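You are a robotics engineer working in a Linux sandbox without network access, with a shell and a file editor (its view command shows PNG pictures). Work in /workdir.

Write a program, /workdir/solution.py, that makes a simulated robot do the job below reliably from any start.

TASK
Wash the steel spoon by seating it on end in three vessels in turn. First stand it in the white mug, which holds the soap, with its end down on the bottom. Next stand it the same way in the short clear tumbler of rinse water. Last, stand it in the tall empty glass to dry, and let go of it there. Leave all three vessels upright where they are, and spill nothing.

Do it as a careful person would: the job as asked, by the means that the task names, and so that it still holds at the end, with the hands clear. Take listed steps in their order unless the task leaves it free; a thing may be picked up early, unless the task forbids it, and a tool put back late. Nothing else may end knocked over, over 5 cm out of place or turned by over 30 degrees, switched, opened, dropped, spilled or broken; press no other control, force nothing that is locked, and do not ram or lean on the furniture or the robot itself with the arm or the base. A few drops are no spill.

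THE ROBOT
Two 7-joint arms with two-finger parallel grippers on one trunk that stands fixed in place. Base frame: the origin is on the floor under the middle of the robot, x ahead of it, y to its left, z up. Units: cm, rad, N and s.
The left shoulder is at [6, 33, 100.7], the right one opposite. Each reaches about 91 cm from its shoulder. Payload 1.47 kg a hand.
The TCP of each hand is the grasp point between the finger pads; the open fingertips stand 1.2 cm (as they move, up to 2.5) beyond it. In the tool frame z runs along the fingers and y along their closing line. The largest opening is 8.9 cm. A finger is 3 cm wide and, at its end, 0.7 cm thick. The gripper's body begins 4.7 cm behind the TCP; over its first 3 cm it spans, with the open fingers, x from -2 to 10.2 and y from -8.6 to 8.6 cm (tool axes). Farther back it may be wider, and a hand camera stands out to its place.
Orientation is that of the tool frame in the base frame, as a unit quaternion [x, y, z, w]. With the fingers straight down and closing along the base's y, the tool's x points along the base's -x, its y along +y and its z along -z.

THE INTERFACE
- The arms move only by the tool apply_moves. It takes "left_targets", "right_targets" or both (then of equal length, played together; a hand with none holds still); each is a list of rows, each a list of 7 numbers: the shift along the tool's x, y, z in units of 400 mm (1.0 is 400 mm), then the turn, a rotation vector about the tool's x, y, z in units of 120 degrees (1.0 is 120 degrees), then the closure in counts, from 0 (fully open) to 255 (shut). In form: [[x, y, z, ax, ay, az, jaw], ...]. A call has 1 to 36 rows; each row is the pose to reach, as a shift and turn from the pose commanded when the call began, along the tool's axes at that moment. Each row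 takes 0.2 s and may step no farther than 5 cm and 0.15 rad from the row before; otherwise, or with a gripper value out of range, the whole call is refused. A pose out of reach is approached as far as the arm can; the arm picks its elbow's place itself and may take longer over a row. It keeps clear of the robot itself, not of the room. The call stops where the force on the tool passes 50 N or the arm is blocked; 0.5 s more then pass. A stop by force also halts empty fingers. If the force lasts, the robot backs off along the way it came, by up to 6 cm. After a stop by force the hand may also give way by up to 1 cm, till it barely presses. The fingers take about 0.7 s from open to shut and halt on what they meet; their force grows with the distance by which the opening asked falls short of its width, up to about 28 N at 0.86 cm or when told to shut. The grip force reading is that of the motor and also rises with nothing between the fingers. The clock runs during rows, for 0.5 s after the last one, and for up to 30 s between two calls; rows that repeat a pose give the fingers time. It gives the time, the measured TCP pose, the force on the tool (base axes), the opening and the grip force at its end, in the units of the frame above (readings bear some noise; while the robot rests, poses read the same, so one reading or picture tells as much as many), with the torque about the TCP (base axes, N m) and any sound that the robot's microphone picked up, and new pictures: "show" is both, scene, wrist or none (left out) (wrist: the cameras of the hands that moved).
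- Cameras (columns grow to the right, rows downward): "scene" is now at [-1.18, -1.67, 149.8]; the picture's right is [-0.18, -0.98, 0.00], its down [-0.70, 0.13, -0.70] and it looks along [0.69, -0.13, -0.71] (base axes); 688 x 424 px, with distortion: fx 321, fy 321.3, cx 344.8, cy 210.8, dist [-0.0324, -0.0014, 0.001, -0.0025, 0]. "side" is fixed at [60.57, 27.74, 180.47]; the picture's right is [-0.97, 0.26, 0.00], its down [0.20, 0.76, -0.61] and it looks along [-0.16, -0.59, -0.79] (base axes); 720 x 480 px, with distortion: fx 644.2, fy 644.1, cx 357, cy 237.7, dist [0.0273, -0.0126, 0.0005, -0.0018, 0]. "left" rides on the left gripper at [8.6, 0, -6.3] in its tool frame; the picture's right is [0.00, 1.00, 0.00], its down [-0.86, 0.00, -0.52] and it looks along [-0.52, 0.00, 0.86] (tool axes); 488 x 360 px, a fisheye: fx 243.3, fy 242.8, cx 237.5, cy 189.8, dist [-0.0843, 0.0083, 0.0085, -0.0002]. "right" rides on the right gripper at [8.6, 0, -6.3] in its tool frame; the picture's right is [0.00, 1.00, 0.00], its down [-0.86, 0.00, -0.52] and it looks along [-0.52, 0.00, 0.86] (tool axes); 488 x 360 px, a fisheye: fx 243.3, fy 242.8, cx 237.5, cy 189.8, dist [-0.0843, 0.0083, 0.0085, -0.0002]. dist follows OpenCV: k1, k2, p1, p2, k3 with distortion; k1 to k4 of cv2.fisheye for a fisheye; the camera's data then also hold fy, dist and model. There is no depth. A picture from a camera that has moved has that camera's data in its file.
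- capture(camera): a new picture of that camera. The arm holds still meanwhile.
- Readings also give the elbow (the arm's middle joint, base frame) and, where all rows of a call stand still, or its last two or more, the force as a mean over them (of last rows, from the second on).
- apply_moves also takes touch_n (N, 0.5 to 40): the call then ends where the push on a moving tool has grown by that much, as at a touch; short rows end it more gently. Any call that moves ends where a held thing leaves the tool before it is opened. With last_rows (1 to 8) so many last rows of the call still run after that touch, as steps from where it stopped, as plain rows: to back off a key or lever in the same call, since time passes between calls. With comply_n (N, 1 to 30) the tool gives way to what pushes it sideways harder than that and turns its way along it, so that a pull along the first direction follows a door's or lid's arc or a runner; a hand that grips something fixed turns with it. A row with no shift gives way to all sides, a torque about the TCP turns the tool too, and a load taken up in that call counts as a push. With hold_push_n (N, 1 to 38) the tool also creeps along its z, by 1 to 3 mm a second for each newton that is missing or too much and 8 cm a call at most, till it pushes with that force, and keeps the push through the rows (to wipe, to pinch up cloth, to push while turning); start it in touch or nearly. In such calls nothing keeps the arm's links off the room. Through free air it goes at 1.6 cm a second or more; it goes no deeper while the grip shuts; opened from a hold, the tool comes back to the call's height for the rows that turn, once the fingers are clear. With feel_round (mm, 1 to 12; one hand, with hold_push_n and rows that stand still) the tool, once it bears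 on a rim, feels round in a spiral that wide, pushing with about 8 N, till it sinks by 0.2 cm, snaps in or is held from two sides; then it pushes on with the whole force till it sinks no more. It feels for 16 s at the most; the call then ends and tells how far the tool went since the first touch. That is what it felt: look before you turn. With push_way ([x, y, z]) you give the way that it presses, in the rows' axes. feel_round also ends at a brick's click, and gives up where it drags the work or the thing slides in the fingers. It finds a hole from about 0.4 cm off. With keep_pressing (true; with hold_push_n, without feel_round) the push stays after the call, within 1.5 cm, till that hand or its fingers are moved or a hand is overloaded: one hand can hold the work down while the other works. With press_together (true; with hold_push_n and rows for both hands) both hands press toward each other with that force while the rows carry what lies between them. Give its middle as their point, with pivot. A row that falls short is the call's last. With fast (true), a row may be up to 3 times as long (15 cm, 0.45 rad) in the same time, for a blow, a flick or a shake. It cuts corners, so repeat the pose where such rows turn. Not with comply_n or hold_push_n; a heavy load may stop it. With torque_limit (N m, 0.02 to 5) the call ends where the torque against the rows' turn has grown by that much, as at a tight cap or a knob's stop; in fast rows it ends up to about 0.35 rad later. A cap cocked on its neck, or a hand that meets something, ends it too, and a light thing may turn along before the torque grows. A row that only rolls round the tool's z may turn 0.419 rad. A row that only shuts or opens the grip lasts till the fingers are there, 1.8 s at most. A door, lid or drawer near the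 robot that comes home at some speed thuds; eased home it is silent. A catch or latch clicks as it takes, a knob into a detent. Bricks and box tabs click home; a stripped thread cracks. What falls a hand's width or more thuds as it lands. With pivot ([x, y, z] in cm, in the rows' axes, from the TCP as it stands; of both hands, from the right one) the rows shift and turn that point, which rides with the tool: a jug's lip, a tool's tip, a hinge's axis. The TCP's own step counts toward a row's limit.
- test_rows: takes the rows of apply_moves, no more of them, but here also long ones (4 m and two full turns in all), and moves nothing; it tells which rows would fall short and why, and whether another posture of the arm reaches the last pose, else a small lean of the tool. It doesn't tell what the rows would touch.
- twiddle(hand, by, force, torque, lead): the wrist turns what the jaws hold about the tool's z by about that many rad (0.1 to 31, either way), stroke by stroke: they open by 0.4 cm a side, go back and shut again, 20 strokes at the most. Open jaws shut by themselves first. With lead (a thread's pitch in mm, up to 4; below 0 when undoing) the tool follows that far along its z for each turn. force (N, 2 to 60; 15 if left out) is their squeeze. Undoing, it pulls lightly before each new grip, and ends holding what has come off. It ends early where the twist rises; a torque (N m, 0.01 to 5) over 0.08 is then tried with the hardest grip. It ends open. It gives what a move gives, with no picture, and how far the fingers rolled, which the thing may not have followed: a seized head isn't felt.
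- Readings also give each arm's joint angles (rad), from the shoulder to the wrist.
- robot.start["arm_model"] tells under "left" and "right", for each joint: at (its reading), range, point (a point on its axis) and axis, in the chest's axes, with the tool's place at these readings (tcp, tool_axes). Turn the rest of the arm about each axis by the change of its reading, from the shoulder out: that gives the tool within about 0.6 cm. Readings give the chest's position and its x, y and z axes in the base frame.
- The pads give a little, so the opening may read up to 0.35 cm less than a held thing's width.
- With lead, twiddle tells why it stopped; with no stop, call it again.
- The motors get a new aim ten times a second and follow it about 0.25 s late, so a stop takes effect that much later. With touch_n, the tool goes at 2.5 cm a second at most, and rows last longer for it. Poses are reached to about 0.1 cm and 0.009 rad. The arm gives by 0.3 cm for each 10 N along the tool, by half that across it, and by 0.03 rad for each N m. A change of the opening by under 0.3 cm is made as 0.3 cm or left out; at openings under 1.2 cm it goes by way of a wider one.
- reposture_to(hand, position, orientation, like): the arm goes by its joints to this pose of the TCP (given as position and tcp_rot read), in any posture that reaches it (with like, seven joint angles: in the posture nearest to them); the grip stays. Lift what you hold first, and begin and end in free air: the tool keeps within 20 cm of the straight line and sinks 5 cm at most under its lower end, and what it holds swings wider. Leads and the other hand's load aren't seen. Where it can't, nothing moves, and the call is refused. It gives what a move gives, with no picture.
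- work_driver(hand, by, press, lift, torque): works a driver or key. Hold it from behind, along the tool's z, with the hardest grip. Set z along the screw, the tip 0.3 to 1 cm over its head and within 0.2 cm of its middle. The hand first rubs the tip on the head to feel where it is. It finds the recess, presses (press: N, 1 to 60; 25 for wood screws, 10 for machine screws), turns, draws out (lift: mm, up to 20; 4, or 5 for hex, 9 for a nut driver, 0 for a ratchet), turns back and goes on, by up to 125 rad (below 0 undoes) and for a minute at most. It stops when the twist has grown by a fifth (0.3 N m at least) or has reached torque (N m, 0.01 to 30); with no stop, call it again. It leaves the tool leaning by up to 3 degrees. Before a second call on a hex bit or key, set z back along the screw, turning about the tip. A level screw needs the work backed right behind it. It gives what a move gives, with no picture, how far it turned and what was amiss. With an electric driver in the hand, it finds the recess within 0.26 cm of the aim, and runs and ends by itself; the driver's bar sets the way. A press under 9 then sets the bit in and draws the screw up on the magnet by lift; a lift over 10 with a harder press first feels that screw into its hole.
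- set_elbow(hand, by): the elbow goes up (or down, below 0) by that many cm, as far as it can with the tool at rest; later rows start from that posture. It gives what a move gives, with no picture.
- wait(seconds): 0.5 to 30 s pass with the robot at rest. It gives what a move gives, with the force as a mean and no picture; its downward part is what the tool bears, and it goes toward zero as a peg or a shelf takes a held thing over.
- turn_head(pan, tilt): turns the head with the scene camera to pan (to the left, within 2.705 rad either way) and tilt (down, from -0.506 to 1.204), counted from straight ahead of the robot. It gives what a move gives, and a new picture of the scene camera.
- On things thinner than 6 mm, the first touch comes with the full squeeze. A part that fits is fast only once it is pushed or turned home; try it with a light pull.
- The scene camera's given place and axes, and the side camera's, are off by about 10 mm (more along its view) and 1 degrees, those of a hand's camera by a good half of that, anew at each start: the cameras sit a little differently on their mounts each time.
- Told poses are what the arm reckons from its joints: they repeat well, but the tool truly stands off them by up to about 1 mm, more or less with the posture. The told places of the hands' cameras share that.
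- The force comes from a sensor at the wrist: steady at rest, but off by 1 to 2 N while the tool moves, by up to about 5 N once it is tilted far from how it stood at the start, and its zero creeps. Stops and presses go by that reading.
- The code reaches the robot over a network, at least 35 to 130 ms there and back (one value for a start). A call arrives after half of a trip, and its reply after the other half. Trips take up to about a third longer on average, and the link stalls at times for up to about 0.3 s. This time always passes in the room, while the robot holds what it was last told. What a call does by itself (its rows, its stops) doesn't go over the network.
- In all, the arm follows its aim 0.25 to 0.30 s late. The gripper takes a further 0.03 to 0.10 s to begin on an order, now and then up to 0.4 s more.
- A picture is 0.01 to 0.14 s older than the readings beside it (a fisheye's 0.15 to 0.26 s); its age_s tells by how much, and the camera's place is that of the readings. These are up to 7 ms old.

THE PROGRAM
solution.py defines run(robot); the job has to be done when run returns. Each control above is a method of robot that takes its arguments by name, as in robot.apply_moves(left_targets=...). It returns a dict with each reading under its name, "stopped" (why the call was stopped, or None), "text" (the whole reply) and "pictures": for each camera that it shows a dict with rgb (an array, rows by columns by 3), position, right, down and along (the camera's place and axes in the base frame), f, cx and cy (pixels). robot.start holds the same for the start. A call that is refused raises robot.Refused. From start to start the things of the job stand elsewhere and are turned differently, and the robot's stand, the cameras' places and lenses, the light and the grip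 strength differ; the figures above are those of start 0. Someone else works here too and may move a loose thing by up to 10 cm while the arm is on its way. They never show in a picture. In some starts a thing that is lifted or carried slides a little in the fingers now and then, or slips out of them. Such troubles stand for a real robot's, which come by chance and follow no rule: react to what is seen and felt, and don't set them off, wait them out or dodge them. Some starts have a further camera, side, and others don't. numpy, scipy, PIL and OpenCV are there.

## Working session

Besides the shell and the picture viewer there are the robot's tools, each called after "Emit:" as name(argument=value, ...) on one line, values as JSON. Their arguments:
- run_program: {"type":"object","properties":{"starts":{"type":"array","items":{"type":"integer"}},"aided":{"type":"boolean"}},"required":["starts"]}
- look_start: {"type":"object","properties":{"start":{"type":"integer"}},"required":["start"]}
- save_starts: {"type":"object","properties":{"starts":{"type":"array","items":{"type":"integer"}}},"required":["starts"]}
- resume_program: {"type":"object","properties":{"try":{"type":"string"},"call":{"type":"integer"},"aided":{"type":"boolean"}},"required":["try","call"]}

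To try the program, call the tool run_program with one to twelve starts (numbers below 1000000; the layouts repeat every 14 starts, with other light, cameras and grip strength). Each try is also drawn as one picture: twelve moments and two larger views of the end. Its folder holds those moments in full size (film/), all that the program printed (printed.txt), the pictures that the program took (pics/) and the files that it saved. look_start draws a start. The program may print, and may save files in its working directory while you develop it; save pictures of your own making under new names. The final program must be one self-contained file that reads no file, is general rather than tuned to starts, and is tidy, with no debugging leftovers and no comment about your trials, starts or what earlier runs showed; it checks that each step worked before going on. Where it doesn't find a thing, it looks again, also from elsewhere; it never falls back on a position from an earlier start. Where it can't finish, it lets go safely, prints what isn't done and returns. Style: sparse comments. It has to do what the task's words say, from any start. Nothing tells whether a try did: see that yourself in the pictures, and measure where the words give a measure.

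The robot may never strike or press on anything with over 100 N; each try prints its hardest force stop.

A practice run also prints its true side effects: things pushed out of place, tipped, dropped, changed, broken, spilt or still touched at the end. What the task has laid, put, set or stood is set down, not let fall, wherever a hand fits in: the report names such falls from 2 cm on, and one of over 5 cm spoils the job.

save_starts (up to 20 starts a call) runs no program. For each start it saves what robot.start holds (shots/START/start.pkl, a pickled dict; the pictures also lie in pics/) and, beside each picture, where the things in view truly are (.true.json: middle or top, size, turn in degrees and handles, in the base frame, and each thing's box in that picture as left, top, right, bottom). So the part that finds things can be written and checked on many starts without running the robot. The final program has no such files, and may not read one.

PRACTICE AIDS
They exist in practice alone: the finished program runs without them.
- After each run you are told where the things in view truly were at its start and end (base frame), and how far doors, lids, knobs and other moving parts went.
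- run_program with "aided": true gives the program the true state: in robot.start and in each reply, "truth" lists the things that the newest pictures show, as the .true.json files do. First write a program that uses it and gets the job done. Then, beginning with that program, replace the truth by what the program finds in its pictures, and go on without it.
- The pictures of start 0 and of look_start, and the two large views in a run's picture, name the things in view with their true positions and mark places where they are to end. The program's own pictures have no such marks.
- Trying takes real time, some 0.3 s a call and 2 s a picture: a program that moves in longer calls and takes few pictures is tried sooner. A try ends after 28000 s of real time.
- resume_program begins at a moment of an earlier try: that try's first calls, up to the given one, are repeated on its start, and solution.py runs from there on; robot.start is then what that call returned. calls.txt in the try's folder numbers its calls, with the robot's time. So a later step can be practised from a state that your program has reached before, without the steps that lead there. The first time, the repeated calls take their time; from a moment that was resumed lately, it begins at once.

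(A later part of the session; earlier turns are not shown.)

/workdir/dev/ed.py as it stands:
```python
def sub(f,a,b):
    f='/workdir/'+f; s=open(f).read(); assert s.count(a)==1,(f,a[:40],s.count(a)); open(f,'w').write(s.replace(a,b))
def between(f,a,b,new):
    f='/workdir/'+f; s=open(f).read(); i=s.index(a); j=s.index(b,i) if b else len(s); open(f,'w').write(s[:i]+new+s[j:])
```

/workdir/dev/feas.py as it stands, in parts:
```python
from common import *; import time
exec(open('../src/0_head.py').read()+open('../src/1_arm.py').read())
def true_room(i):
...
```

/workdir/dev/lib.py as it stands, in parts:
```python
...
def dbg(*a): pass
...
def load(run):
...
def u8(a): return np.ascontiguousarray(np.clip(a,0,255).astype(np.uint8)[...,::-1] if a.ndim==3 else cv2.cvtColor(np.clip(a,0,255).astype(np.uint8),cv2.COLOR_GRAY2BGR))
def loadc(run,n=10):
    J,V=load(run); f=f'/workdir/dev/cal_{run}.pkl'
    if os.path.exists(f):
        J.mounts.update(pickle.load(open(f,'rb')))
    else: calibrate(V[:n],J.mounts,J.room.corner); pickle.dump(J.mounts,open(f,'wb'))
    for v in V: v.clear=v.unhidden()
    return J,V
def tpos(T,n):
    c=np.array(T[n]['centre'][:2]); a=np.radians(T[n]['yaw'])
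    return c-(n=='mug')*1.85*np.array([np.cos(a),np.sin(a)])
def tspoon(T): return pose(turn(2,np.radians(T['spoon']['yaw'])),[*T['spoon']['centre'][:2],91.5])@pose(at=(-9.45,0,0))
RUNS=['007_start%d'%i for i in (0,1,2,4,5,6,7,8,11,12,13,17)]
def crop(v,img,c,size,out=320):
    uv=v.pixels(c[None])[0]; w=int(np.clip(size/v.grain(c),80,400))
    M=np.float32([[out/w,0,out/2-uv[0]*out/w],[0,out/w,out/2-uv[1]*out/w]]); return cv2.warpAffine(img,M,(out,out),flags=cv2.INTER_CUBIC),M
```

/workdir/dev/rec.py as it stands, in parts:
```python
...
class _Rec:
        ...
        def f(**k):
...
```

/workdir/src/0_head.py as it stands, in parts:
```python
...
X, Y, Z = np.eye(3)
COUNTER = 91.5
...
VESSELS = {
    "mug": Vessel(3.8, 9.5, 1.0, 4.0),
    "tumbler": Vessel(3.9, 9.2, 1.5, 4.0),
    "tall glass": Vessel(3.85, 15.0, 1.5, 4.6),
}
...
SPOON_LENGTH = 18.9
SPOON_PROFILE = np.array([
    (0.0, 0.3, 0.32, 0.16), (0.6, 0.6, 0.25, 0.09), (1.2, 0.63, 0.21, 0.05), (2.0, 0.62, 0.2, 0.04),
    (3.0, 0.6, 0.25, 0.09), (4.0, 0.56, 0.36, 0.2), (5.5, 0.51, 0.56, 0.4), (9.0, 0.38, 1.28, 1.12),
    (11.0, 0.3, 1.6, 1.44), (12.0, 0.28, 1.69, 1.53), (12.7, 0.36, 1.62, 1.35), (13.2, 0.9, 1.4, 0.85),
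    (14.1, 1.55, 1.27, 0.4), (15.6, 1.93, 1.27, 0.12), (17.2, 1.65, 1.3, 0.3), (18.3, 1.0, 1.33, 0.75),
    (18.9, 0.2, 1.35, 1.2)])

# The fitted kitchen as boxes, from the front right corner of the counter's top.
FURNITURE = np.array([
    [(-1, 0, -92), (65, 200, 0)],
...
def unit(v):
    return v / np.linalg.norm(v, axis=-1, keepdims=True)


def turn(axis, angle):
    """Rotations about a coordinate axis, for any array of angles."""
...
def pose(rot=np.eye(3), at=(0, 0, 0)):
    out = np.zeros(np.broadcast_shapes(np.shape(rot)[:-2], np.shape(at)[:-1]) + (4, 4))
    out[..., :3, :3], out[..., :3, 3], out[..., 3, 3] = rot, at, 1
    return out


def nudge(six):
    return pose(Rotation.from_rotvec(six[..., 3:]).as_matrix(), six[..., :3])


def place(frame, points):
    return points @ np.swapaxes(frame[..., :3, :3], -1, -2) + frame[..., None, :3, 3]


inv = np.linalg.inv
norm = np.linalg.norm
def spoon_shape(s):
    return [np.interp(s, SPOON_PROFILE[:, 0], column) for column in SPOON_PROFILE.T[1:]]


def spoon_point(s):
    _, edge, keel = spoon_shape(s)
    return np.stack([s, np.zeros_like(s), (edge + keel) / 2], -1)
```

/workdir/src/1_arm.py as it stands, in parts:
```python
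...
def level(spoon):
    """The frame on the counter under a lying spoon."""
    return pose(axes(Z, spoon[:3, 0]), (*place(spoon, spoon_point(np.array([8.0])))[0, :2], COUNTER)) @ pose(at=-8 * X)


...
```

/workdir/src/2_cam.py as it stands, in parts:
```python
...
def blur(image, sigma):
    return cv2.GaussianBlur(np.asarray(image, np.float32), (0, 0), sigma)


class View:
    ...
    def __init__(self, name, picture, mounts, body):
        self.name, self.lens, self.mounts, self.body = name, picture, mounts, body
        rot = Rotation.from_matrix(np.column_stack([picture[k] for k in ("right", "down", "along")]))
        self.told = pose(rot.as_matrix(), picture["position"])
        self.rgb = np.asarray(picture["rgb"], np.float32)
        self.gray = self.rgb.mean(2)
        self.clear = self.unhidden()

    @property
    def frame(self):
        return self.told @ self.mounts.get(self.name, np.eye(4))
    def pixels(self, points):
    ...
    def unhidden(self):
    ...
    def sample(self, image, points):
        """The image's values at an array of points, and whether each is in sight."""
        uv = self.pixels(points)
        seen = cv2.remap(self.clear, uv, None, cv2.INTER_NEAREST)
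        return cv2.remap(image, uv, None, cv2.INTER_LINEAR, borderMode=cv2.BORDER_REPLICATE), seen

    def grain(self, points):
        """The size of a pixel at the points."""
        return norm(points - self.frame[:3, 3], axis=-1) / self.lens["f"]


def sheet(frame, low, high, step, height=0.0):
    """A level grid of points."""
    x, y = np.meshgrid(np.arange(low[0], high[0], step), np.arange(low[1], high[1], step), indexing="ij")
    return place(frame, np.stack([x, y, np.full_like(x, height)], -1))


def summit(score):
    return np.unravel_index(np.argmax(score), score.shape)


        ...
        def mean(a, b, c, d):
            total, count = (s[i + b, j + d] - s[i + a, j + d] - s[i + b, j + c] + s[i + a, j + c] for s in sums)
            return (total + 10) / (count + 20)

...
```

View /workdir/dev/m0.png

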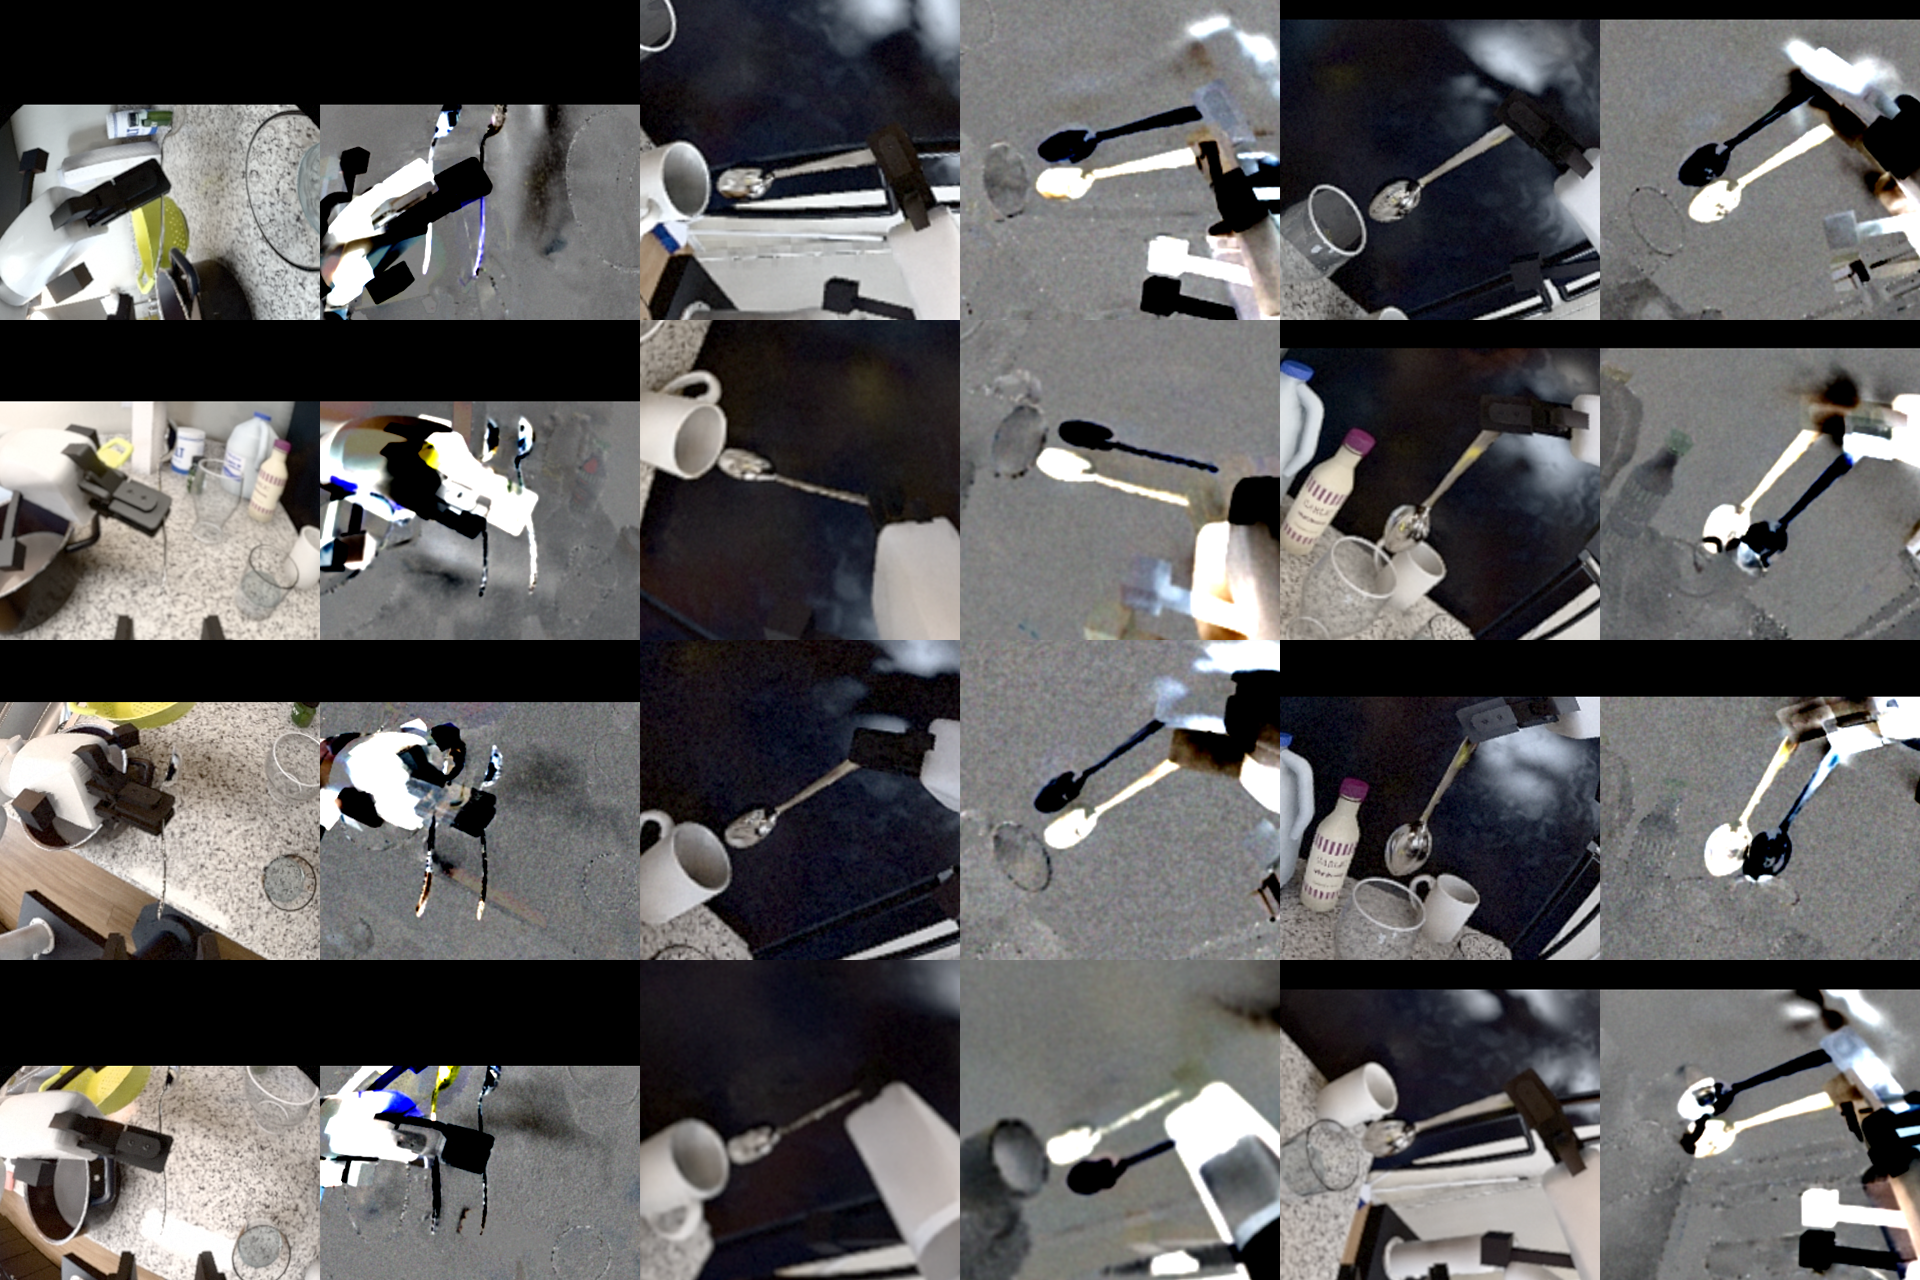

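```bash
cd /workdir; cat > src/3_see.py <<'E'
# ---------------------------------------------------------------- outlines

def edge_field(image, floor):
    """Each pixel's edge as a vector at twice the gradient's angle, near 1 long on a clean edge."""
    image = blur(image, 0.6)
    gx, gy = (cv2.Scharr(image, cv2.CV_32F, *order) / 32 for order in ((1, 0), (0, 1)))
    power = blur((gx * gx + gy * gy).mean(2), 0.9)
    field = blur(np.stack([(gx * gx - gy * gy).mean(2), (2 * gx * gy).mean(2)], -1), 0.9)
    return field / (0.75 * power + 0.5 * blur(power, 2.5) + floor ** 2)[..., None]


def keep_changes(first, second):
    """Leave two views from one place with only the edges of what has moved between them."""
    lit = (np.minimum(first.gray, second.gray) > 25) & (np.maximum(first.gray, second.gray) < 235)
    gain = np.median(second.gray[lit] / first.gray[lit]) if lit.any() else 1.0
    first.edges = second.edges = edge_field(second.rgb - np.minimum(gain * first.rgb, 255), 3.0)


def support(view, lines, edges=None):
    """How well each piece of some polylines lies on an edge, and how much of it is in sight."""
    uv = view.pixels(lines)
    middle, (du, dv) = (uv[:, 1:] + uv[:, :-1]) / 2, np.moveaxis(np.diff(uv, axis=1), -1, 0)
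    field = cv2.remap(view.edges if edges is None else edges, middle, None, cv2.INTER_LINEAR)
    square = du * du + dv * dv + 1e-9
    along = ((dv * dv - du * du) * field[..., 0] - 2 * du * dv * field[..., 1]) / square
    return along, cv2.remap(view.clear, middle, None, cv2.INTER_NEAREST) * np.minimum(np.sqrt(square) / 3, 1)


def edge_sheet(views, grid, step):
    """The edges that the views agree on in a level plane."""
    total, weight = 0, 1.5
    for view in views:
        field, seen = view.sample(view.edges, grid)
        root = np.sqrt(field[..., 0] + 1j * field[..., 1])
        along_x, along_y = np.gradient(view.pixels(grid) @ [1, -1j])
        normal = (root * along_x).real + 1j * (root * along_y).real
        flat = seen * np.abs(root) ** 2 * np.exp(2j * np.angle(normal))
        flat = np.stack([flat.real, flat.imag], -1)
        total, weight = total + flat - seen[..., None] * blur(flat, 2.5 / step), weight + seen
    return np.float32(np.moveaxis(total, -1, 0) / weight)


def votes(sheets, line, step):
    """The support for a polyline at every place, from the sheet given for each of its pieces."""
    middle, (dx, dy) = (line[1:] + line[:-1])[:, :2] / 2, unit(np.diff(line[:, :2], axis=0)).T
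    total = np.zeros(sheets[0].shape[1:], np.float32)
    rows, columns = total.shape
    for edges, (i, j), a, b in zip(sheets, np.round(middle / step).astype(int), dy * dy - dx * dx, -2 * dx * dy):
        part = edges[:, max(i, 0):rows + min(i, 0), max(j, 0):columns + min(j, 0)]
        total[max(-i, 0):rows + min(-i, 0), max(-j, 0):columns + min(-j, 0)] += float(a) * part[0] + float(b) * part[1]
    return total / len(middle)


def summits(score, count, apart):
    score = score.copy()
    for _ in range(count):
        at = summit(score)
        yield score[at], at
        cv2.circle(score, (int(at[1]), int(at[0])), int(apart), -1, -1)


def ring(at, radius, height, count=40):
    at = np.asarray(at, float)
    centre = np.concatenate([at, np.full_like(at[..., :1], COUNTER + height)], -1)
    return centre[..., None, :] + radius * turn(2, np.linspace(0, 2 * np.pi, count + 1)) @ X


def fit_ring(views, at, radius, height, reach=0.5):
    """The best place for a rim near a guess, and its mean support."""
    for step, span in ((0.15, reach), (0.05, 0.15)):
        places = sheet(pose(at=(*at, 0)), (-span, -span), (span + 0.01, span + 0.01), step).reshape(-1, 3)[:, :2]
        along, seen = np.concatenate([support(view, ring(places, radius, height)) for view in views], -1)
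        score = (along * seen).sum(1) / (seen.sum(1) + 6)
        at = places[np.argmax(score)]
    return at, score.max()


def find_rings(views, corner, radius, height, count, far=(46, 50), step=0.15):
    grid = sheet(corner, (-5, -5), far, step, height)
    line = ring((0, 0), radius, 0)
    score = votes([edge_sheet(views, grid, step)] * len(line), line, step)
    found = [fit_ring(views, grid[at][:2], radius, height) for _, at in summits(score, count, 2 / step)]
    return sorted(found, key=lambda rim: -rim[1])


SECTIONS = np.concatenate([[0, 0.25], np.linspace(0.6, 12.2, 19), np.linspace(12.7, 18.3, 12), [18.65, 18.9]])


def spoon_outline(spoons, eye):
    """The closed outline of each spoon pose as seen from a place."""
    width, edge, keel = spoon_shape(SECTIONS)
    eye = np.einsum("nji,nj->ni", spoons[:, :3, :3], eye - spoons[:, :3, 3])
    sides = []
    for side in (-1, 1):
        across, down = side * (eye[:, 2:] - edge) * width, np.maximum(side * eye[:, 1:2], 0) * (edge - keel)
        size = np.hypot(across, down) + 1e-9
        sides.append(np.stack(np.broadcast_arrays(SECTIONS, width * across / size,
                                                  edge - (edge - keel) * down / size), -1)[:, ::side])
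    return place(spoons, np.concatenate(sides + [sides[0][:, :1]], 1))


def spoon_support(shots, spoons, fields):
    """The summed support for spoon poses, and the amount of outline in sight. A shot is a view and a frame."""
    total, amount = 0, 0
    for (view, frame), edges in zip(shots, fields):
        along, seen = support(view, spoon_outline(frame @ spoons, view.frame[:3, 3]), edges)
        total, amount = total + (along * seen).sum(1), amount + seen.sum(1)
    return total, amount


def fit_spoon(shots, poses_of, spread, rng, count=6000):
    """Search the six numbers that `poses_of` turns into spoon poses. Gives the pose and its mean support."""
    spread, middle = np.asarray(spread, float), place(poses_of(np.zeros((1, 6))), spoon_point(np.array([10.0])))[0]
    trials = rng.normal(size=(count, 6)) * spread * np.linspace(0, 1.6, count)[:, None]
    for size, keep, children in ((0.4, 60, 30), (0.25, 40, 30), (0.15, 25, 40), (0.1, 12, 60), (0.06, 8, 60),
                                 (0.04, 6, 60), (0.03, 4, 60), (0.02, 1, 1)):
        blurs = [size / view.grain(place(frame, middle))[0] for view, frame in shots]
        fields = [blur(view.edges, sigma) * np.float32(np.hypot(1, sigma / 2.5))
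                  for (view, _), sigma in zip(shots, blurs)]
        total, amount = np.hstack([spoon_support(shots, poses_of(part), fields)
                                   for part in np.array_split(trials, len(trials) // 1000 + 1)])
        doubt = np.log1p((trials / (spread + 1e-9)) ** 2).sum(1)
        best = np.argsort(0.15 * amount + doubt - total)[:keep]
        steps = np.minimum(spread, size * np.array([1.5, 1, 1, 0.6, 0.12, 0.12]))
        noise = rng.normal(size=(keep, children, 6)) * steps * np.linspace(0, 1.3, children)[:, None]
        trials = (trials[best, None] + noise).reshape(-1, 6)
    return poses_of(trials)[0], total[best[0]] / (amount[best[0]] + 15)


def fit_held(shots, held, rng, width=1.0):
    """The spoon's pose in the tool frame. It may have slid, and turned about the closing line."""
    tool = inv(held)
    pivot = pose(at=spoon_point(np.clip(place(tool, Z[None])[0, 0], 0, SPOON_LENGTH)))
    closing = np.abs(tool[:3, 1])
    spread = np.concatenate([np.array([1.2, 0.6, 0.6]) - 0.45 * closing, np.array([0.12, 0.05, 0.05]) + 0.15 * closing])
    return fit_spoon(shots, lambda six: held @ pivot @ nudge(six) @ inv(pivot), width * spread, rng, int(6000 * width ** 2))


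E
cd dev; python3 - <<'E'
from ed import *
sub('src/2_cam.py','''        self.clear = self.unhidden()

''','''        self.clear = self.unhidden()
        self.edges = edge_field(np.log(self.rgb + 25), 0.025)

''')
E
cat > e11.py <<'E'
from lib import *
import sys
ims=[]; rng=np.random.default_rng(0); R={}
for run in sys.argv[2:] or RUNS:
    J,V=loadc(run); H=[x for x in J.notes if x[1]=='held']
    for n,tag,k in H[:4]:
        W=[v for v in V if n-7<v.n<=n]; h=k['arm']
        for a,b in zip(W[:3],W[3:]):
            if a.name!=h: keep_changes(a,b)
        shots=[(v,v.tools[h]) for v in W]; t=time.time()
        S,sc=fit_held(shots,k['spoon'],rng); t=time.time()-t; S2,sc2=fit_held(shots,k['spoon']@nudge(np.array([1,0,0,0,0,0.])),rng)
        T=W[-1].T['spoon']; ends=spoon_point(np.array([1.,18]))
        per=[spoon_support([s],S[None],[None]) for s in shots[3:]]
        print(run[9:],n,h[0],'%.2f %.2f'%(sc,sc2),'rep',norm(place(S,ends)-place(S2,ends),axis=1),'truth',place(inv(W[-1].tools[h]@S),np.array([T['centre'],T['handles'][0]])).ravel()-[9.45,0,.9,6.85,0,.8],' '.join('%.2f/%.0f'%(a[0]/(b[0]+1),b[0]) for a,b in per),'%.1fs'%t)
        R[run,n]=S
        if n in (H[0][0],H[1][0]):
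            for v in W[3:]:
                F=v.tools[h]@S; im,M=crop(v,u8(255*(v.rgb/255)**.7),place(F,spoon_point(np.array([9.])))[0],24)
                for p in v.pixels(spoon_outline(F[None],v.frame[:3,3]))[0]: cv2.circle(im,tuple((M@[*p,1]).round().astype(int).tolist()),1,(0,0,255),-1)
                ims.append(im)
cv2.imwrite(sys.argv[1],grid(ims[:24],6)); pickle.dump(R,open('held.pkl','wb'))
E
time python3 e11.py m0.png
```

```text
0 78 l 0.49 0.49 rep [0.06 0.07] truth [-0.   -0.13 -0.01  0.   -0.15 -0.  ] 0.51/34 0.52/44 0.60/49 0.4s
0 98 r 0.63 0.64 rep [0.17 0.19] truth [-0.1   0.01 -0.03 -0.11 -0.04  0.01] 0.00/0 0.65/57 0.74/31 0.4s
0 119 r 0.67 0.68 rep [0.14 0.12] truth [-0.22 -0.08 -0.04 -0.23 -0.04 -0.04] 0.00/0 0.84/58 0.61/30 0.4s
0 140 r 0.56 0.57 rep [0.08 0.06] truth [-0.07  0.    0.04 -0.08 -0.07  0.03] 0.27/21 0.72/58 0.74/30 0.4s
1 74 l 0.35 0.35 rep [0.05 0.08] truth [ 0.08  0.15 -0.17  0.09  0.08 -0.02] 0.10/14 0.51/30 0.09/14 0.4s
1 94 r 0.49 0.49 rep [0.04 0.12] truth [-0.27  0.17  0.05 -0.27  0.05 -0.06] 0.27/36 0.74/57 0.06/4 0.3s
1 115 r 0.48 0.48 rep [0.02 0.03] truth [ 0.04  0.06 -0.08 -0.07  0.06 -0.03] 0.42/36 0.66/57 0.10/3 0.3s
2 73 l 0.47 0.46 rep [0.09 0.04] truth [ 0.09  0.04 -0.04  0.04  0.11  0.09] 0.26/32 0.69/27 0.47/59 0.4s
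2 96 r 0.70 0.70 rep [0.02 0.02] truth [ 0.17  0.37 -0.05  0.07  0.26 -0.  ] 0.00/0 0.72/53 0.68/48 0.4s
2 117 r 0.62 0.62 rep [0.06 0.18] truth [-0.22  0.03 -0.07 -0.22  0.06 -0.04] 0.00/0 0.77/55 0.52/54 0.4s
2 139 r 0.54 0.54 rep [0.08 0.13] truth [-0.14  0.01 -0.11 -0.14 -0.04 -0.05] 0.29/13 0.66/58 0.57/50 0.4s
4 77 l 0.42 0.41 rep [0.05 0.04] truth [ 0.16 -0.19 -0.39  0.09 -0.17 -0.24] 0.16/16 0.48/35 0.53/41 0.5s
4 99 r 0.49 0.49 rep [0.16 0.09] truth [-0.16  0.29 -0.23 -0.15  0.54 -0.14] 0.00/3 0.60/52 0.68/27 0.5s
4 120 r 0.54 0.54 rep [0.1  0.09] truth [-0.08 -0.07 -0.16 -0.08 -0.09 -0.21] 0.29/29 0.58/56 0.70/27 0.5s
4 141 r 0.61 0.61 rep [0.15 0.18] truth [-0.17 -0.03 -0.27 -0.17 -0.13 -0.22] 0.00/0 0.66/56 0.71/28 0.5s
5 103 l 0.38 0.38 rep [0.03 0.05] truth [-0.01 -0.06  0.11 -0.03 -0.09  0.1 ] 0.27/17 0.46/28 0.36/54 0.4s
5 124 r 0.57 0.57 rep [0.04 0.04] truth [-0.22  0.01 -0.14 -0.33 -0.02 -0.1 ] 0.39/40 0.70/53 0.66/53 0.4s
5 145 r 0.52 0.52 rep [0.2  0.21] truth [-0.35 -0.13 -0.07 -0.35 -0.19 -0.07] 0.55/42 0.68/56 0.42/54 0.4s
5 166 r 0.48 0.48 rep [0.39 0.45] truth [ 0.06 -0.12 -0.09  0.06 -0.07 -0.08] 0.28/27 0.71/55 0.45/52 0.4s
6 72 l 0.37 0.37 rep [0.05 0.07] truth [ 0.01  0.01 -0.05 -0.07  0.08  0.06] 0.18/35 0.57/27 0.36/59 0.5s
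6 91 r 0.62 0.62 rep [0.06 0.02] truth [-0.13  0.15 -0.07 -0.15  0.07 -0.08] 0.47/43 0.66/61 0.64/41 0.4s
6 107 r 0.56 0.56 rep [0.18 0.12] truth [-0.23  0.13 -0.16 -0.25  0.02 -0.08] 0.43/42 0.60/62 0.62/42 0.5s
6 123 r 0.58 0.59 rep [0.59 0.61] truth [-0.26  0.11 -0.12 -0.28  0.08 -0.03] 0.45/44 0.63/63 0.58/43 0.5s
7 74 l 0.40 0.40 rep [0.03 0.06] truth [ 0.13 -0.07 -0.1   0.08 -0.07  0.03] 0.19/16 0.47/29 0.46/50 0.5s
7 93 r 0.62 0.62 rep [0.03 0.03] truth [-0.03  0.26  0.05 -0.03  0.17  0.06] 0.00/0 0.64/48 0.76/31 0.5s
7 114 r 0.69 0.68 rep [0.12 0.06] truth [-0.26  0.05 -0.08 -0.26 -0.07 -0.01] 0.00/0 0.69/56 0.73/32 0.5s
8 97 l 0.50 0.50 rep [0.06 0.07] truth [-0.09 -0.28 -0.1  -0.05 -0.25  0.03] 0.39/25 0.72/30 0.61/57 0.5s
8 119 r 0.59 0.59 rep [0.17 0.05] truth [-0.21  0.16 -0.04 -0.21  0.09 -0.03] 0.37/45 0.69/54 0.68/50 0.4s
8 141 r 0.52 0.53 rep [0.08 0.34] truth [-0.15  0.1  -0.02 -0.17  0.15 -0.04] 0.39/48 0.61/60 0.47/52 0.4s
8 162 r 0.68 0.68 rep [0.07 0.09] truth [-0.06  0.11  0.05 -0.07  0.04  0.1 ] 0.65/46 0.73/60 0.63/48 0.4s
11 85 l 0.47 0.47 rep [0.11 0.1 ] truth [ 0.26 -0.09  0.09  0.19 -0.06  0.18] 0.39/49 0.55/30 0.53/57 0.5s
11 105 l 0.41 0.41 rep [0.06 0.34] truth [ 0.22 -0.04  0.15  0.2  -0.07  0.24] 0.30/51 0.58/30 0.36/57 0.5s
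11 122 l 0.45 0.45 rep [0.03 0.07] truth [0.33 0.1  0.16 0.33 0.1  0.27] 0.42/48 0.61/31 0.39/56 0.5s
11 142 l 0.47 0.47 rep [0.02 0.02] truth [ 0.3  -0.07  0.29  0.26 -0.13  0.36] 0.45/32 0.69/30 0.35/57 0.5s
12 69 r 0.45 0.46 rep [0.   0.09] truth [ 0.11 -0.1  -0.25  0.06 -0.09 -0.22] 0.46/45 0.37/49 0.60/29 0.4s
12 91 l 0.64 0.63 rep [0.25 0.23] truth [ 0.02  0.3  -0.41  0.01  0.38 -0.33] 0.34/21 0.73/32 0.80/52 0.5s
12 115 l 0.71 0.71 rep [0.27 0.29] truth [ 0.4   0.46 -0.41  0.29  0.45 -0.35] 0.00/0 0.67/31 0.80/54 0.5s
12 138 l 0.57 0.57 rep [0.03 0.08] truth [ 0.15  0.32 -0.51  0.15  0.41 -0.39] 0.54/31 0.68/32 0.60/53 0.5s
13 76 l 0.47 0.47 rep [0.02 0.06] truth [ 0.03 -0.07  0.02 -0.02 -0.06  0.13] 0.44/48 0.54/29 0.39/56 0.5s
13 98 r 0.52 0.52 rep [0.12 0.02] truth [-0.39  0.01 -0.11 -0.39 -0.07  0.01] 0.23/38 0.77/53 0.55/52 0.4s
13 119 r 0.60 0.60 rep [0.12 0.05] truth [-0.23  0.28 -0.1  -0.23  0.17  0.04] 0.00/0 0.45/56 0.72/57 0.5s
13 141 r 0.56 0.57 rep [0.03 0.08] truth [-0.2   0.13 -0.08 -0.3   0.09 -0.05] 0.60/47 0.60/57 0.44/57 0.4s
17 78 l 0.55 0.56 rep [0.1  0.12] truth [-0.15 -0.11 -0.3  -0.15 -0.11 -0.24] 0.39/24 0.77/29 0.53/47 0.5s
17 99 r 0.61 0.61 rep [0.17 0.15] truth [ 0.14 -0.1  -0.41  0.04 -0.12 -0.25] 0.30/11 0.66/57 0.69/37 0.5s
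17 120 r 0.61 0.61 rep [0.01 0.04] truth [ 0.03  0.08 -0.34  0.02  0.   -0.28] 0.05/1 0.64/59 0.71/33 0.5s
17 144 r 0.56 0.56 rep [0.04 0.06] truth [ 0.13  0.22 -0.3   0.08  0.26 -0.29] 0.28/4 0.50/58 0.70/33 0.5s
real	1m17.108s
user	1m17.215s
sys	0m1.007s
```

View /workdir/dev/m0.png

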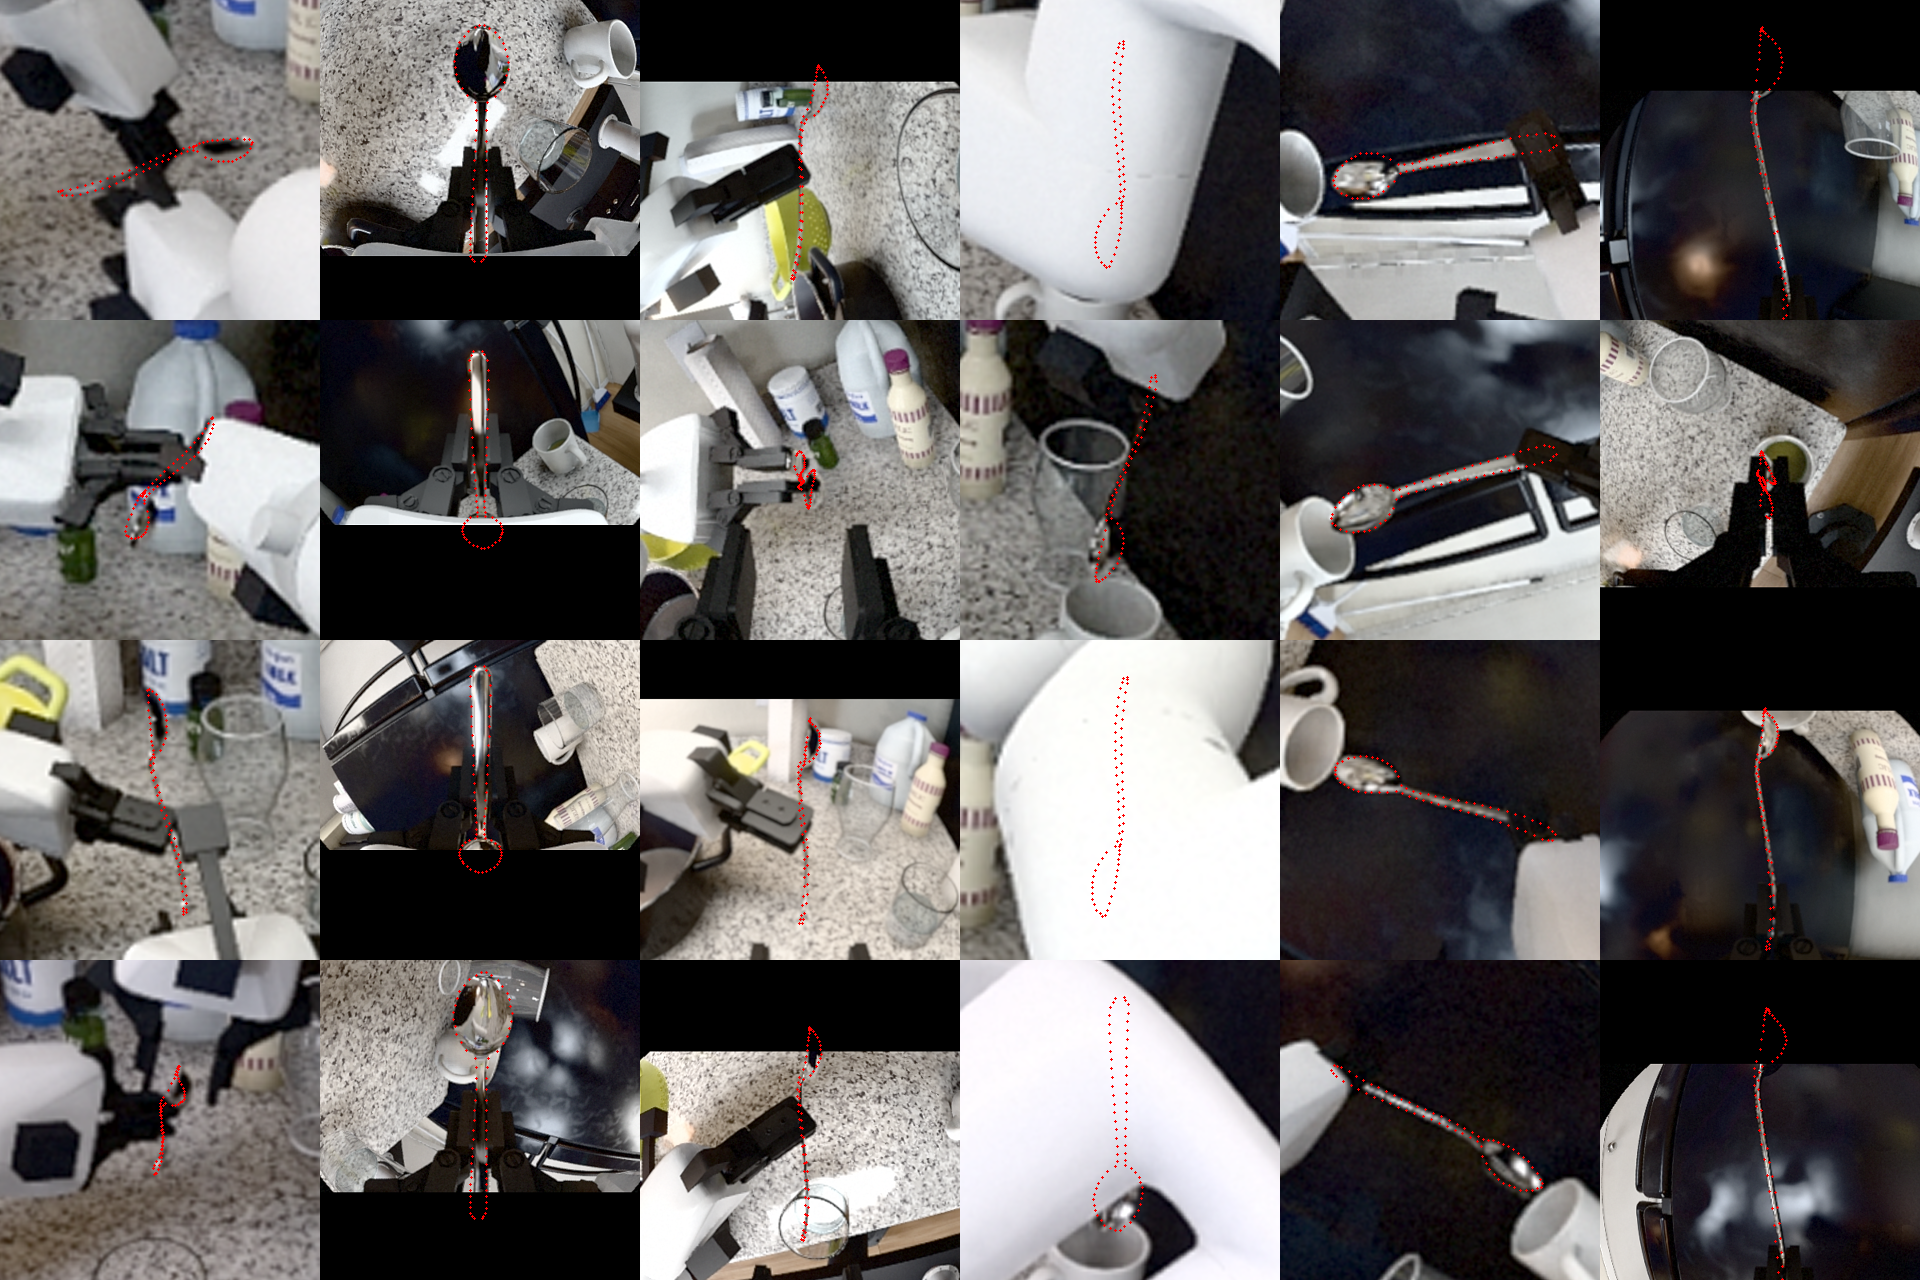

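```bash
cd /workdir/dev; cat > e12.py <<'E'
from lib import *
import lib
rng=np.random.default_rng(0); R=pickle.load(open('held.pkl','rb')); C=[]
for run in RUNS:
    J,V=loadc(run); H=[x for x in J.notes if x[1]=='held']
    for n,tag,k in H[:3]:
        W=[v for v in V if n-7<v.n<=n]; h=k['arm']
        for a,b in zip(W[:3],W[3:]):
            if a.name!=h: keep_changes(a,b)
        for v in W: v.rgb=v.gray=None; v.lens={**v.lens,'rgb':None}
        C.append([[(v,v.tools[h]) for v in W if v.name!='scene'],R[run,n]])
    del J,V
P=lib.SPOON_PROFILE
def total(): return sum(spoon_support(s,S[None],[None]*4)[0][0] for s,S in C)
for it in range(4):
    for c in C:
        S0=c[1]; piv=pose(at=(9,0,1)); c[1]=fit_spoon(c[0],lambda six:S0@piv@nudge(six)@inv(piv),[.5,.5,.5,.15,.06,.06],rng,2000)[0]
    best=total(); print(it,best)
    for d in (.06,.025):
        for i in range(len(P)):
            moves=[(0,1,0,0),(0,0,1,1)]+([(0,0,1,0),(0,0,0,1)] if i>9 else [])
            for m in moves:
                for sg in (1,-1):
                    P[i]+=sg*d*np.array(m); t=total()
                    if t>best and P[i,2]-P[i,3]>.08: best=t; break
                    P[i]-=sg*d*np.array(m)
print(best); print(P.round(2).T)
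E
time python3 e12.py
```

```text
0 3994.539
1 4081.0122
2 4101.687
3 4117.275
4118.3276
[[ 0.    0.6   1.2   2.    3.    4.    5.5   9.   11.   12.   12.7  13.2  14.1  15.6  17.2  18.3  18.9 ]
 [ 0.36  0.6   0.62  0.57  0.6   0.56  0.48  0.38  0.27  0.28  0.36  0.9   1.58  1.95  1.62  1.14  0.37]
 [ 0.34  0.25  0.19  0.18  0.25  0.34  0.58  1.28  1.6   1.69  1.56  1.46  1.3   1.3   1.3   1.33  1.29]
 [ 0.18  0.09  0.03  0.02  0.09  0.18  0.43  1.12  1.44  1.53  1.46  0.68  0.28  0.12  0.22  0.47  0.92]]
real	1m30.885s
user	1m29.983s
sys	0m0.813s
```

```bash
cd /workdir/dev; cat > e13.py <<'E'
from lib import *
for run in RUNS+['006_start9','006_start10','006_start3']:
    J,V=loadc(run); W=V[:10]; T={t['name']:t for t in J.log[0][2]['truth']}; T={**V[9].T,**T}; t=time.time(); out=[]
    for r,h,names in ((3.85,9.35,('mug','tumbler')),(3.85,14.9,('tall glass',))):
        for at,s in find_rings(W,J.room.corner,r,h,4)[:len(names)+1]:
            n=min(names,key=lambda n:norm(tpos(T,n)-at)); e=at-tpos(T,n)
            b=[]
            for v in W:
                g,seen=v.sample(v.gray,ring(at,r,h)[None]); st,ss=v.sample(v.gray,sheet(J.room.corner,(0,0),(40,40),.5))
                b+=list(g[seen>0]/np.median(st[ss>0]))
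            out.append(f'{n[:3]} {e} {s:.2f} b{np.median(b):.2f}' if norm(e)<1.5 else f'x {s:.2f}')
    print(run[9:],' | '.join(out),'%.1fs'%(time.time()-t))
E
python3 e13.py
```

```text
0 mug [ 0.21 -0.31] 0.79 b1.17 | tum [ 0.25 -0.05] 0.71 b0.60 | mug [0.16 0.94] 0.30 b1.27 | tal [ 0.25 -0.3 ] 0.80 b0.98 | tal [0.5  0.95] 0.30 b0.61 0.7s
1 mug [ 0.17 -0.21] 0.73 b1.00 | tum [0.15 0.  ] 0.66 b0.63 | x 0.16 | tal [ 0.1  -0.25] 0.79 b0.90 | tal [-0.4   0.75] 0.34 b0.56 0.6s
2 mug [ 0.   -0.42] 0.79 b0.89 | tum [-0.15  0.1 ] 0.69 b0.61 | mug [-0.6   0.58] 0.30 b1.12 | tal [-0.15 -0.1 ] 0.57 b1.10 | x 0.11 0.6s
4 mug [ 0.2  -0.28] 0.73 b0.99 | tum [ 0.15 -0.15] 0.69 b0.69 | mug [-0.35  0.92] 0.23 b1.18 | tal [-0.1 -0.3] 0.74 b0.96 | tal [ 0.3  -1.45] 0.34 b0.30 0.6s
5 mug [ 0.05 -0.5 ] 0.82 b1.02 | tum [-0.05  0.05] 0.70 b0.54 | mug [-0.45  0.65] 0.27 b1.26 | tal [-0.05 -0.1 ] 0.66 b1.19 | x 0.14 0.7s
6 mug [ 0.14 -0.22] 0.79 b0.96 | tum [0.1 0.1] 0.70 b0.62 | x 0.29 | tal [0.05 0.  ] 0.63 b1.08 | x 0.09 0.7s
7 mug [ 0.21 -0.43] 0.79 b0.93 | tum [0.15 0.05] 0.67 b0.64 | x 0.27 | tal [0.05 0.05] 0.48 b1.08 | x 0.15 0.8s
8 mug [-0.02 -0.32] 0.75 b0.99 | tum [0.  0.1] 0.66 b0.64 | x 0.24 | tal [-0.1 -0.1] 0.64 b1.16 | x 0.10 0.7s
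11 mug [ 0.19 -0.65] 0.76 b0.98 | tum [-0.1 -0.2] 0.64 b0.64 | x 0.27 | tal [ 0.1 -0.2] 0.53 b1.12 | x 0.15 0.7s
12 mug [ 0.15 -0.38] 0.82 b1.00 | tum [0.05 0.  ] 0.71 b0.60 | x 0.27 | tal [ 0.1  -0.15] 0.65 b1.13 | x 0.10 0.7s
13 mug [ 0.09 -0.28] 0.74 b1.04 | tum [0.05 0.05] 0.57 b0.25 | mug [-0.41  0.77] 0.29 b1.16 | tal [-0.1 -0.1] 0.62 b1.14 | x 0.13 0.7s
17 mug [ 0.04 -0.41] 0.80 b0.97 | tum [ 0.05 -0.05] 0.67 b0.58 | x 0.23 | tal [ 0.   -0.25] 0.68 b1.10 | x 0.17 0.7s
9 mug [ 0.22 -0.29] 0.76 b0.97 | tum [0.15 0.15] 0.66 b0.66 | mug [-0.13  0.96] 0.27 b1.22 | tal [ 0.2 -0.3] 0.76 b0.86 | tal [0.1  1.05] 0.31 b0.56 0.7s
10 mug [-0.11 -0.33] 0.73 b1.07 | tum [-0.05  0.05] 0.62 b0.72 | x 0.27 | tal [-0.2  -0.15] 0.61 b1.16 | x 0.18 0.7s
3 mug [ 0.14 -0.41] 0.75 b0.93 | tum [0.05 0.05] 0.66 b0.66 | mug [-0.21  0.89] 0.25 b1.23 | tal [-0.1 -0.1] 0.61 b1.08 | tal [ 0.95 -0.65] 0.27 b0.86 0.7s
```

```bash
cd /workdir/dev; python3 - <<'E'
from ed import *
between('src/0_head.py','SPOON_PROFILE = ','\n# The fitted','''SPOON_PROFILE = np.array([
    (0.0, 0.35, 0.34, 0.18), (0.6, 0.6, 0.25, 0.09), (1.2, 0.62, 0.19, 0.03), (2.0, 0.6, 0.18, 0.02),
    (3.0, 0.58, 0.24, 0.08), (4.0, 0.55, 0.35, 0.19), (5.5, 0.49, 0.58, 0.42), (9.0, 0.37, 1.28, 1.12),
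    (11.0, 0.28, 1.6, 1.44), (12.0, 0.28, 1.69, 1.53), (12.7, 0.36, 1.58, 1.38), (13.2, 0.9, 1.45, 0.75),
    (14.1, 1.58, 1.3, 0.3), (15.6, 1.95, 1.3, 0.1), (17.2, 1.63, 1.3, 0.22), (18.3, 1.1, 1.32, 0.55),
    (18.9, 0.35, 1.3, 1.0)])
''')
sub('src/3_see.py','def fit_held(','''FACE_DOWN = pose(turn(1, -0.075) @ turn(0, np.pi), (0, 0, 0.2))


def fit_lying(views, guess, rng):
    middle = guess @ pose(at=(10, 0, 0.8))
    return fit_spoon([(view, np.eye(4)) for view in views], lambda six: middle @ nudge(six) @ inv(middle) @ guess,
                     (0.7, 0.4, 0.05, 0.12, 0.01, 0.04), rng, 1500)


def find_lying(views, corner, rng, step=0.2):
    """The spoon on the counter, either face up, and its mean support."""
    heights = np.array([0.3, 0.85, 1.4])
    sheets = [edge_sheet(views, sheet(corner, (-8, -2), (52, 62), step, height), step) for height in heights]
    grid = sheet(corner, (-8, -2), (52, 62), step)
    guesses = []
    for face, yaw in product((np.eye(4), FACE_DOWN), np.arange(144) * np.pi / 72):
        spoon = pose(turn(2, yaw)) @ pose(at=-10 * X) @ face
        line = spoon_outline(spoon[None], 100 * Z)[0]
        score = votes([sheets[i] for i in np.abs(line[:, 2:] - heights).argmin(1)], line, step)
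        score[:int(8 / step)] = score[:, :int(4 / step)] = 0
        guesses += [(value, pose(corner[:3, :3], grid[at]) @ spoon) for value, at in summits(score, 2, 4 / step)]
    kept = []
    for _, guess in sorted(guesses, key=lambda guess: -guess[0]):
        if len(kept) < 4 and all(apart(guess, other) > 2 for other in kept):
            kept.append(guess)
    fits = [fit_lying(views, level(guess) @ face, rng) for guess in kept for face in (np.eye(4), FACE_DOWN)]
    dbg("lying", np.array([f[1] for f in fits]), np.array(sorted(g[0] for g in guesses))[[-1, -10, -30]])
    return max(fits, key=lambda fit: fit[1])


def fit_held(''')
sub('src/0_head.py','''    return np.stack([s, np.zeros_like(s), (edge + keel) / 2], -1)
''','''    return np.stack([s, np.zeros_like(s), (edge + keel) / 2], -1)


def along_spoon(spoon, s):
    return place(spoon, spoon_point(np.array([s])))[..., 0, :]


def apart(first, second):
    """The greater distance between like ends of two spoon poses."""
    return max(norm(along_spoon(first, s) - along_spoon(second, s)) for s in (0.0, SPOON_LENGTH))
''')
E
cat > e14.py <<'E'
from lib import *
import lib; lib.dbg=lambda *a: print(*a,end=' ')
rng=np.random.default_rng(0)
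HR={n:[] for n in VESSELS}
for run in RUNS+['006_start9','006_start10','006_start3']:
    J,V=loadc(run); W=V[:10]; T={t['name']:t for t in J.log[0][2]['truth']}; T={**V[9].T,**T}; t=time.time()
    S,sc=find_lying(W,J.room.corner,rng); D=inv(tspoon(T))@S
    print(run[9:],'%.2f'%sc,along_spoon(D,9.)-spoon_point(9.),Rotation.from_matrix(D[:3,:3]).as_rotvec(),'%.1fs'%(time.time()-t))
    for n,v in VESSELS.items():
        HR[n].append([[fit_ring(W[:9],tpos(T,n),r,v.height+dh,.45)[1] for r in (3.6,3.75,3.9,4.05)] for dh in (-.4,-.2,0,.2,.4)])
for n in HR: print(n); print(np.mean(HR[n],0))
E
python3 e14.py
```

```text
lying [0.57 0.49 0.57 0.5  0.36 0.33 0.37 0.33] [0.38 0.21 0.17] 0 0.57 [ 0.12 -0.06  0.01] [ 0.04 -0.01  0.01] 7.6s
lying [0.55 0.45 0.29 0.47 0.3  0.27 0.31 0.35] [0.37 0.2  0.15] 1 0.55 [-0.16  0.1  -0.04] [-0.04 -0.   -0.  ] 7.1s
lying [0.54 0.44 0.42 0.4  0.35 0.33 0.37 0.33] [0.37 0.2  0.16] 2 0.54 [ 0.1   0.02 -0.02] [-0.01 -0.01 -0.  ] 6.9s
lying [0.54 0.47 0.34 0.37 0.54 0.48 0.34 0.34] [0.34 0.22 0.18] 4 0.54 [ 0.13 -0.13  0.04] [-0.01 -0.   -0.01] 7.7s
lying [0.52 0.41 0.4  0.4  0.27 0.28 0.23 0.25] [0.37 0.19 0.15] 5 0.52 [ 0.01  0.05 -0.02] [-0.02 -0.01 -0.  ] 7.3s
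lying [0.56 0.44 0.32 0.31 0.28 0.27 0.28 0.3 ] [0.38 0.2  0.15] 6 0.56 [-0.1  -0.07 -0.01] [-0.02 -0.    0.  ] 7.8s
lying [0.54 0.43 0.34 0.32 0.34 0.39 0.31 0.32] [0.37 0.2  0.17] 7 0.54 [-0.12  0.03 -0.02] [-0.   -0.01  0.  ] 6.9s
lying [0.53 0.43 0.43 0.38 0.24 0.22 0.43 0.53] [0.37 0.19 0.16] 8 0.53 [ 0.04 -0.04 -0.02] [-0.01 -0.01 -0.  ] 7.7s
lying [0.6  0.48 0.28 0.33 0.34 0.37 0.32 0.32] [0.39 0.22 0.17] 11 0.60 [ 0.06  0.2  -0.03] [-0.02 -0.01  0.  ] 6.7s
lying [0.59 0.48 0.32 0.31 0.31 0.29 0.33 0.39] [0.41 0.22 0.15] 12 0.59 [-0.15  0.12 -0.02] [-0.02 -0.01  0.  ] 7.6s
lying [0.51 0.41 0.35 0.28 0.33 0.5  0.43 0.49] [0.34 0.19 0.16] 13 0.51 [ 0.09 -0.02 -0.12] [-0.03 -0.01  0.  ] 6.9s
lying [0.5  0.4  0.37 0.35 0.33 0.42 0.36 0.41] [0.36 0.2  0.17] 17 0.50 [-0.13  0.16  0.  ] [-0.01 -0.01 -0.01] 7.5s
lying [0.51 0.43 0.3  0.33 0.44 0.45 0.51 0.43] [0.3  0.19 0.16] 9 0.51 [ 0.09  0.01 -0.03] [ 0.06 -0.    0.02] 9.4s
lying [0.53 0.45 0.31 0.28 0.29 0.29 0.27 0.28] [0.35 0.2  0.16] 10 0.53 [-0.09 -0.05 -0.02] [-0.03 -0.01 -0.  ] 7.9s
lying [0.47 0.39 0.45 0.35 0.36 0.32 0.2  0.21] [0.32 0.18 0.16] 3 0.47 [-0.05  0.05 -0.01] [-0.01 -0.01 -0.01] 8.9s
mug
[[0.56 0.67 0.7  0.67]
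 [0.63 0.74 0.76 0.7 ]
 [0.68 0.78 0.79 0.71]
 [0.7  0.79 0.78 0.7 ]
 [0.7  0.77 0.75 0.66]]
tumbler
[[0.49 0.62 0.66 0.64]
 [0.55 0.66 0.68 0.66]
 [0.56 0.66 0.69 0.65]
 [0.55 0.64 0.67 0.6 ]
 [0.52 0.6  0.61 0.52]]
tall glass
[[0.57 0.62 0.61 0.54]
 [0.62 0.66 0.64 0.55]
 [0.65 0.67 0.64 0.55]
 [0.64 0.66 0.62 0.53]
 [0.59 0.61 0.57 0.49]]
```

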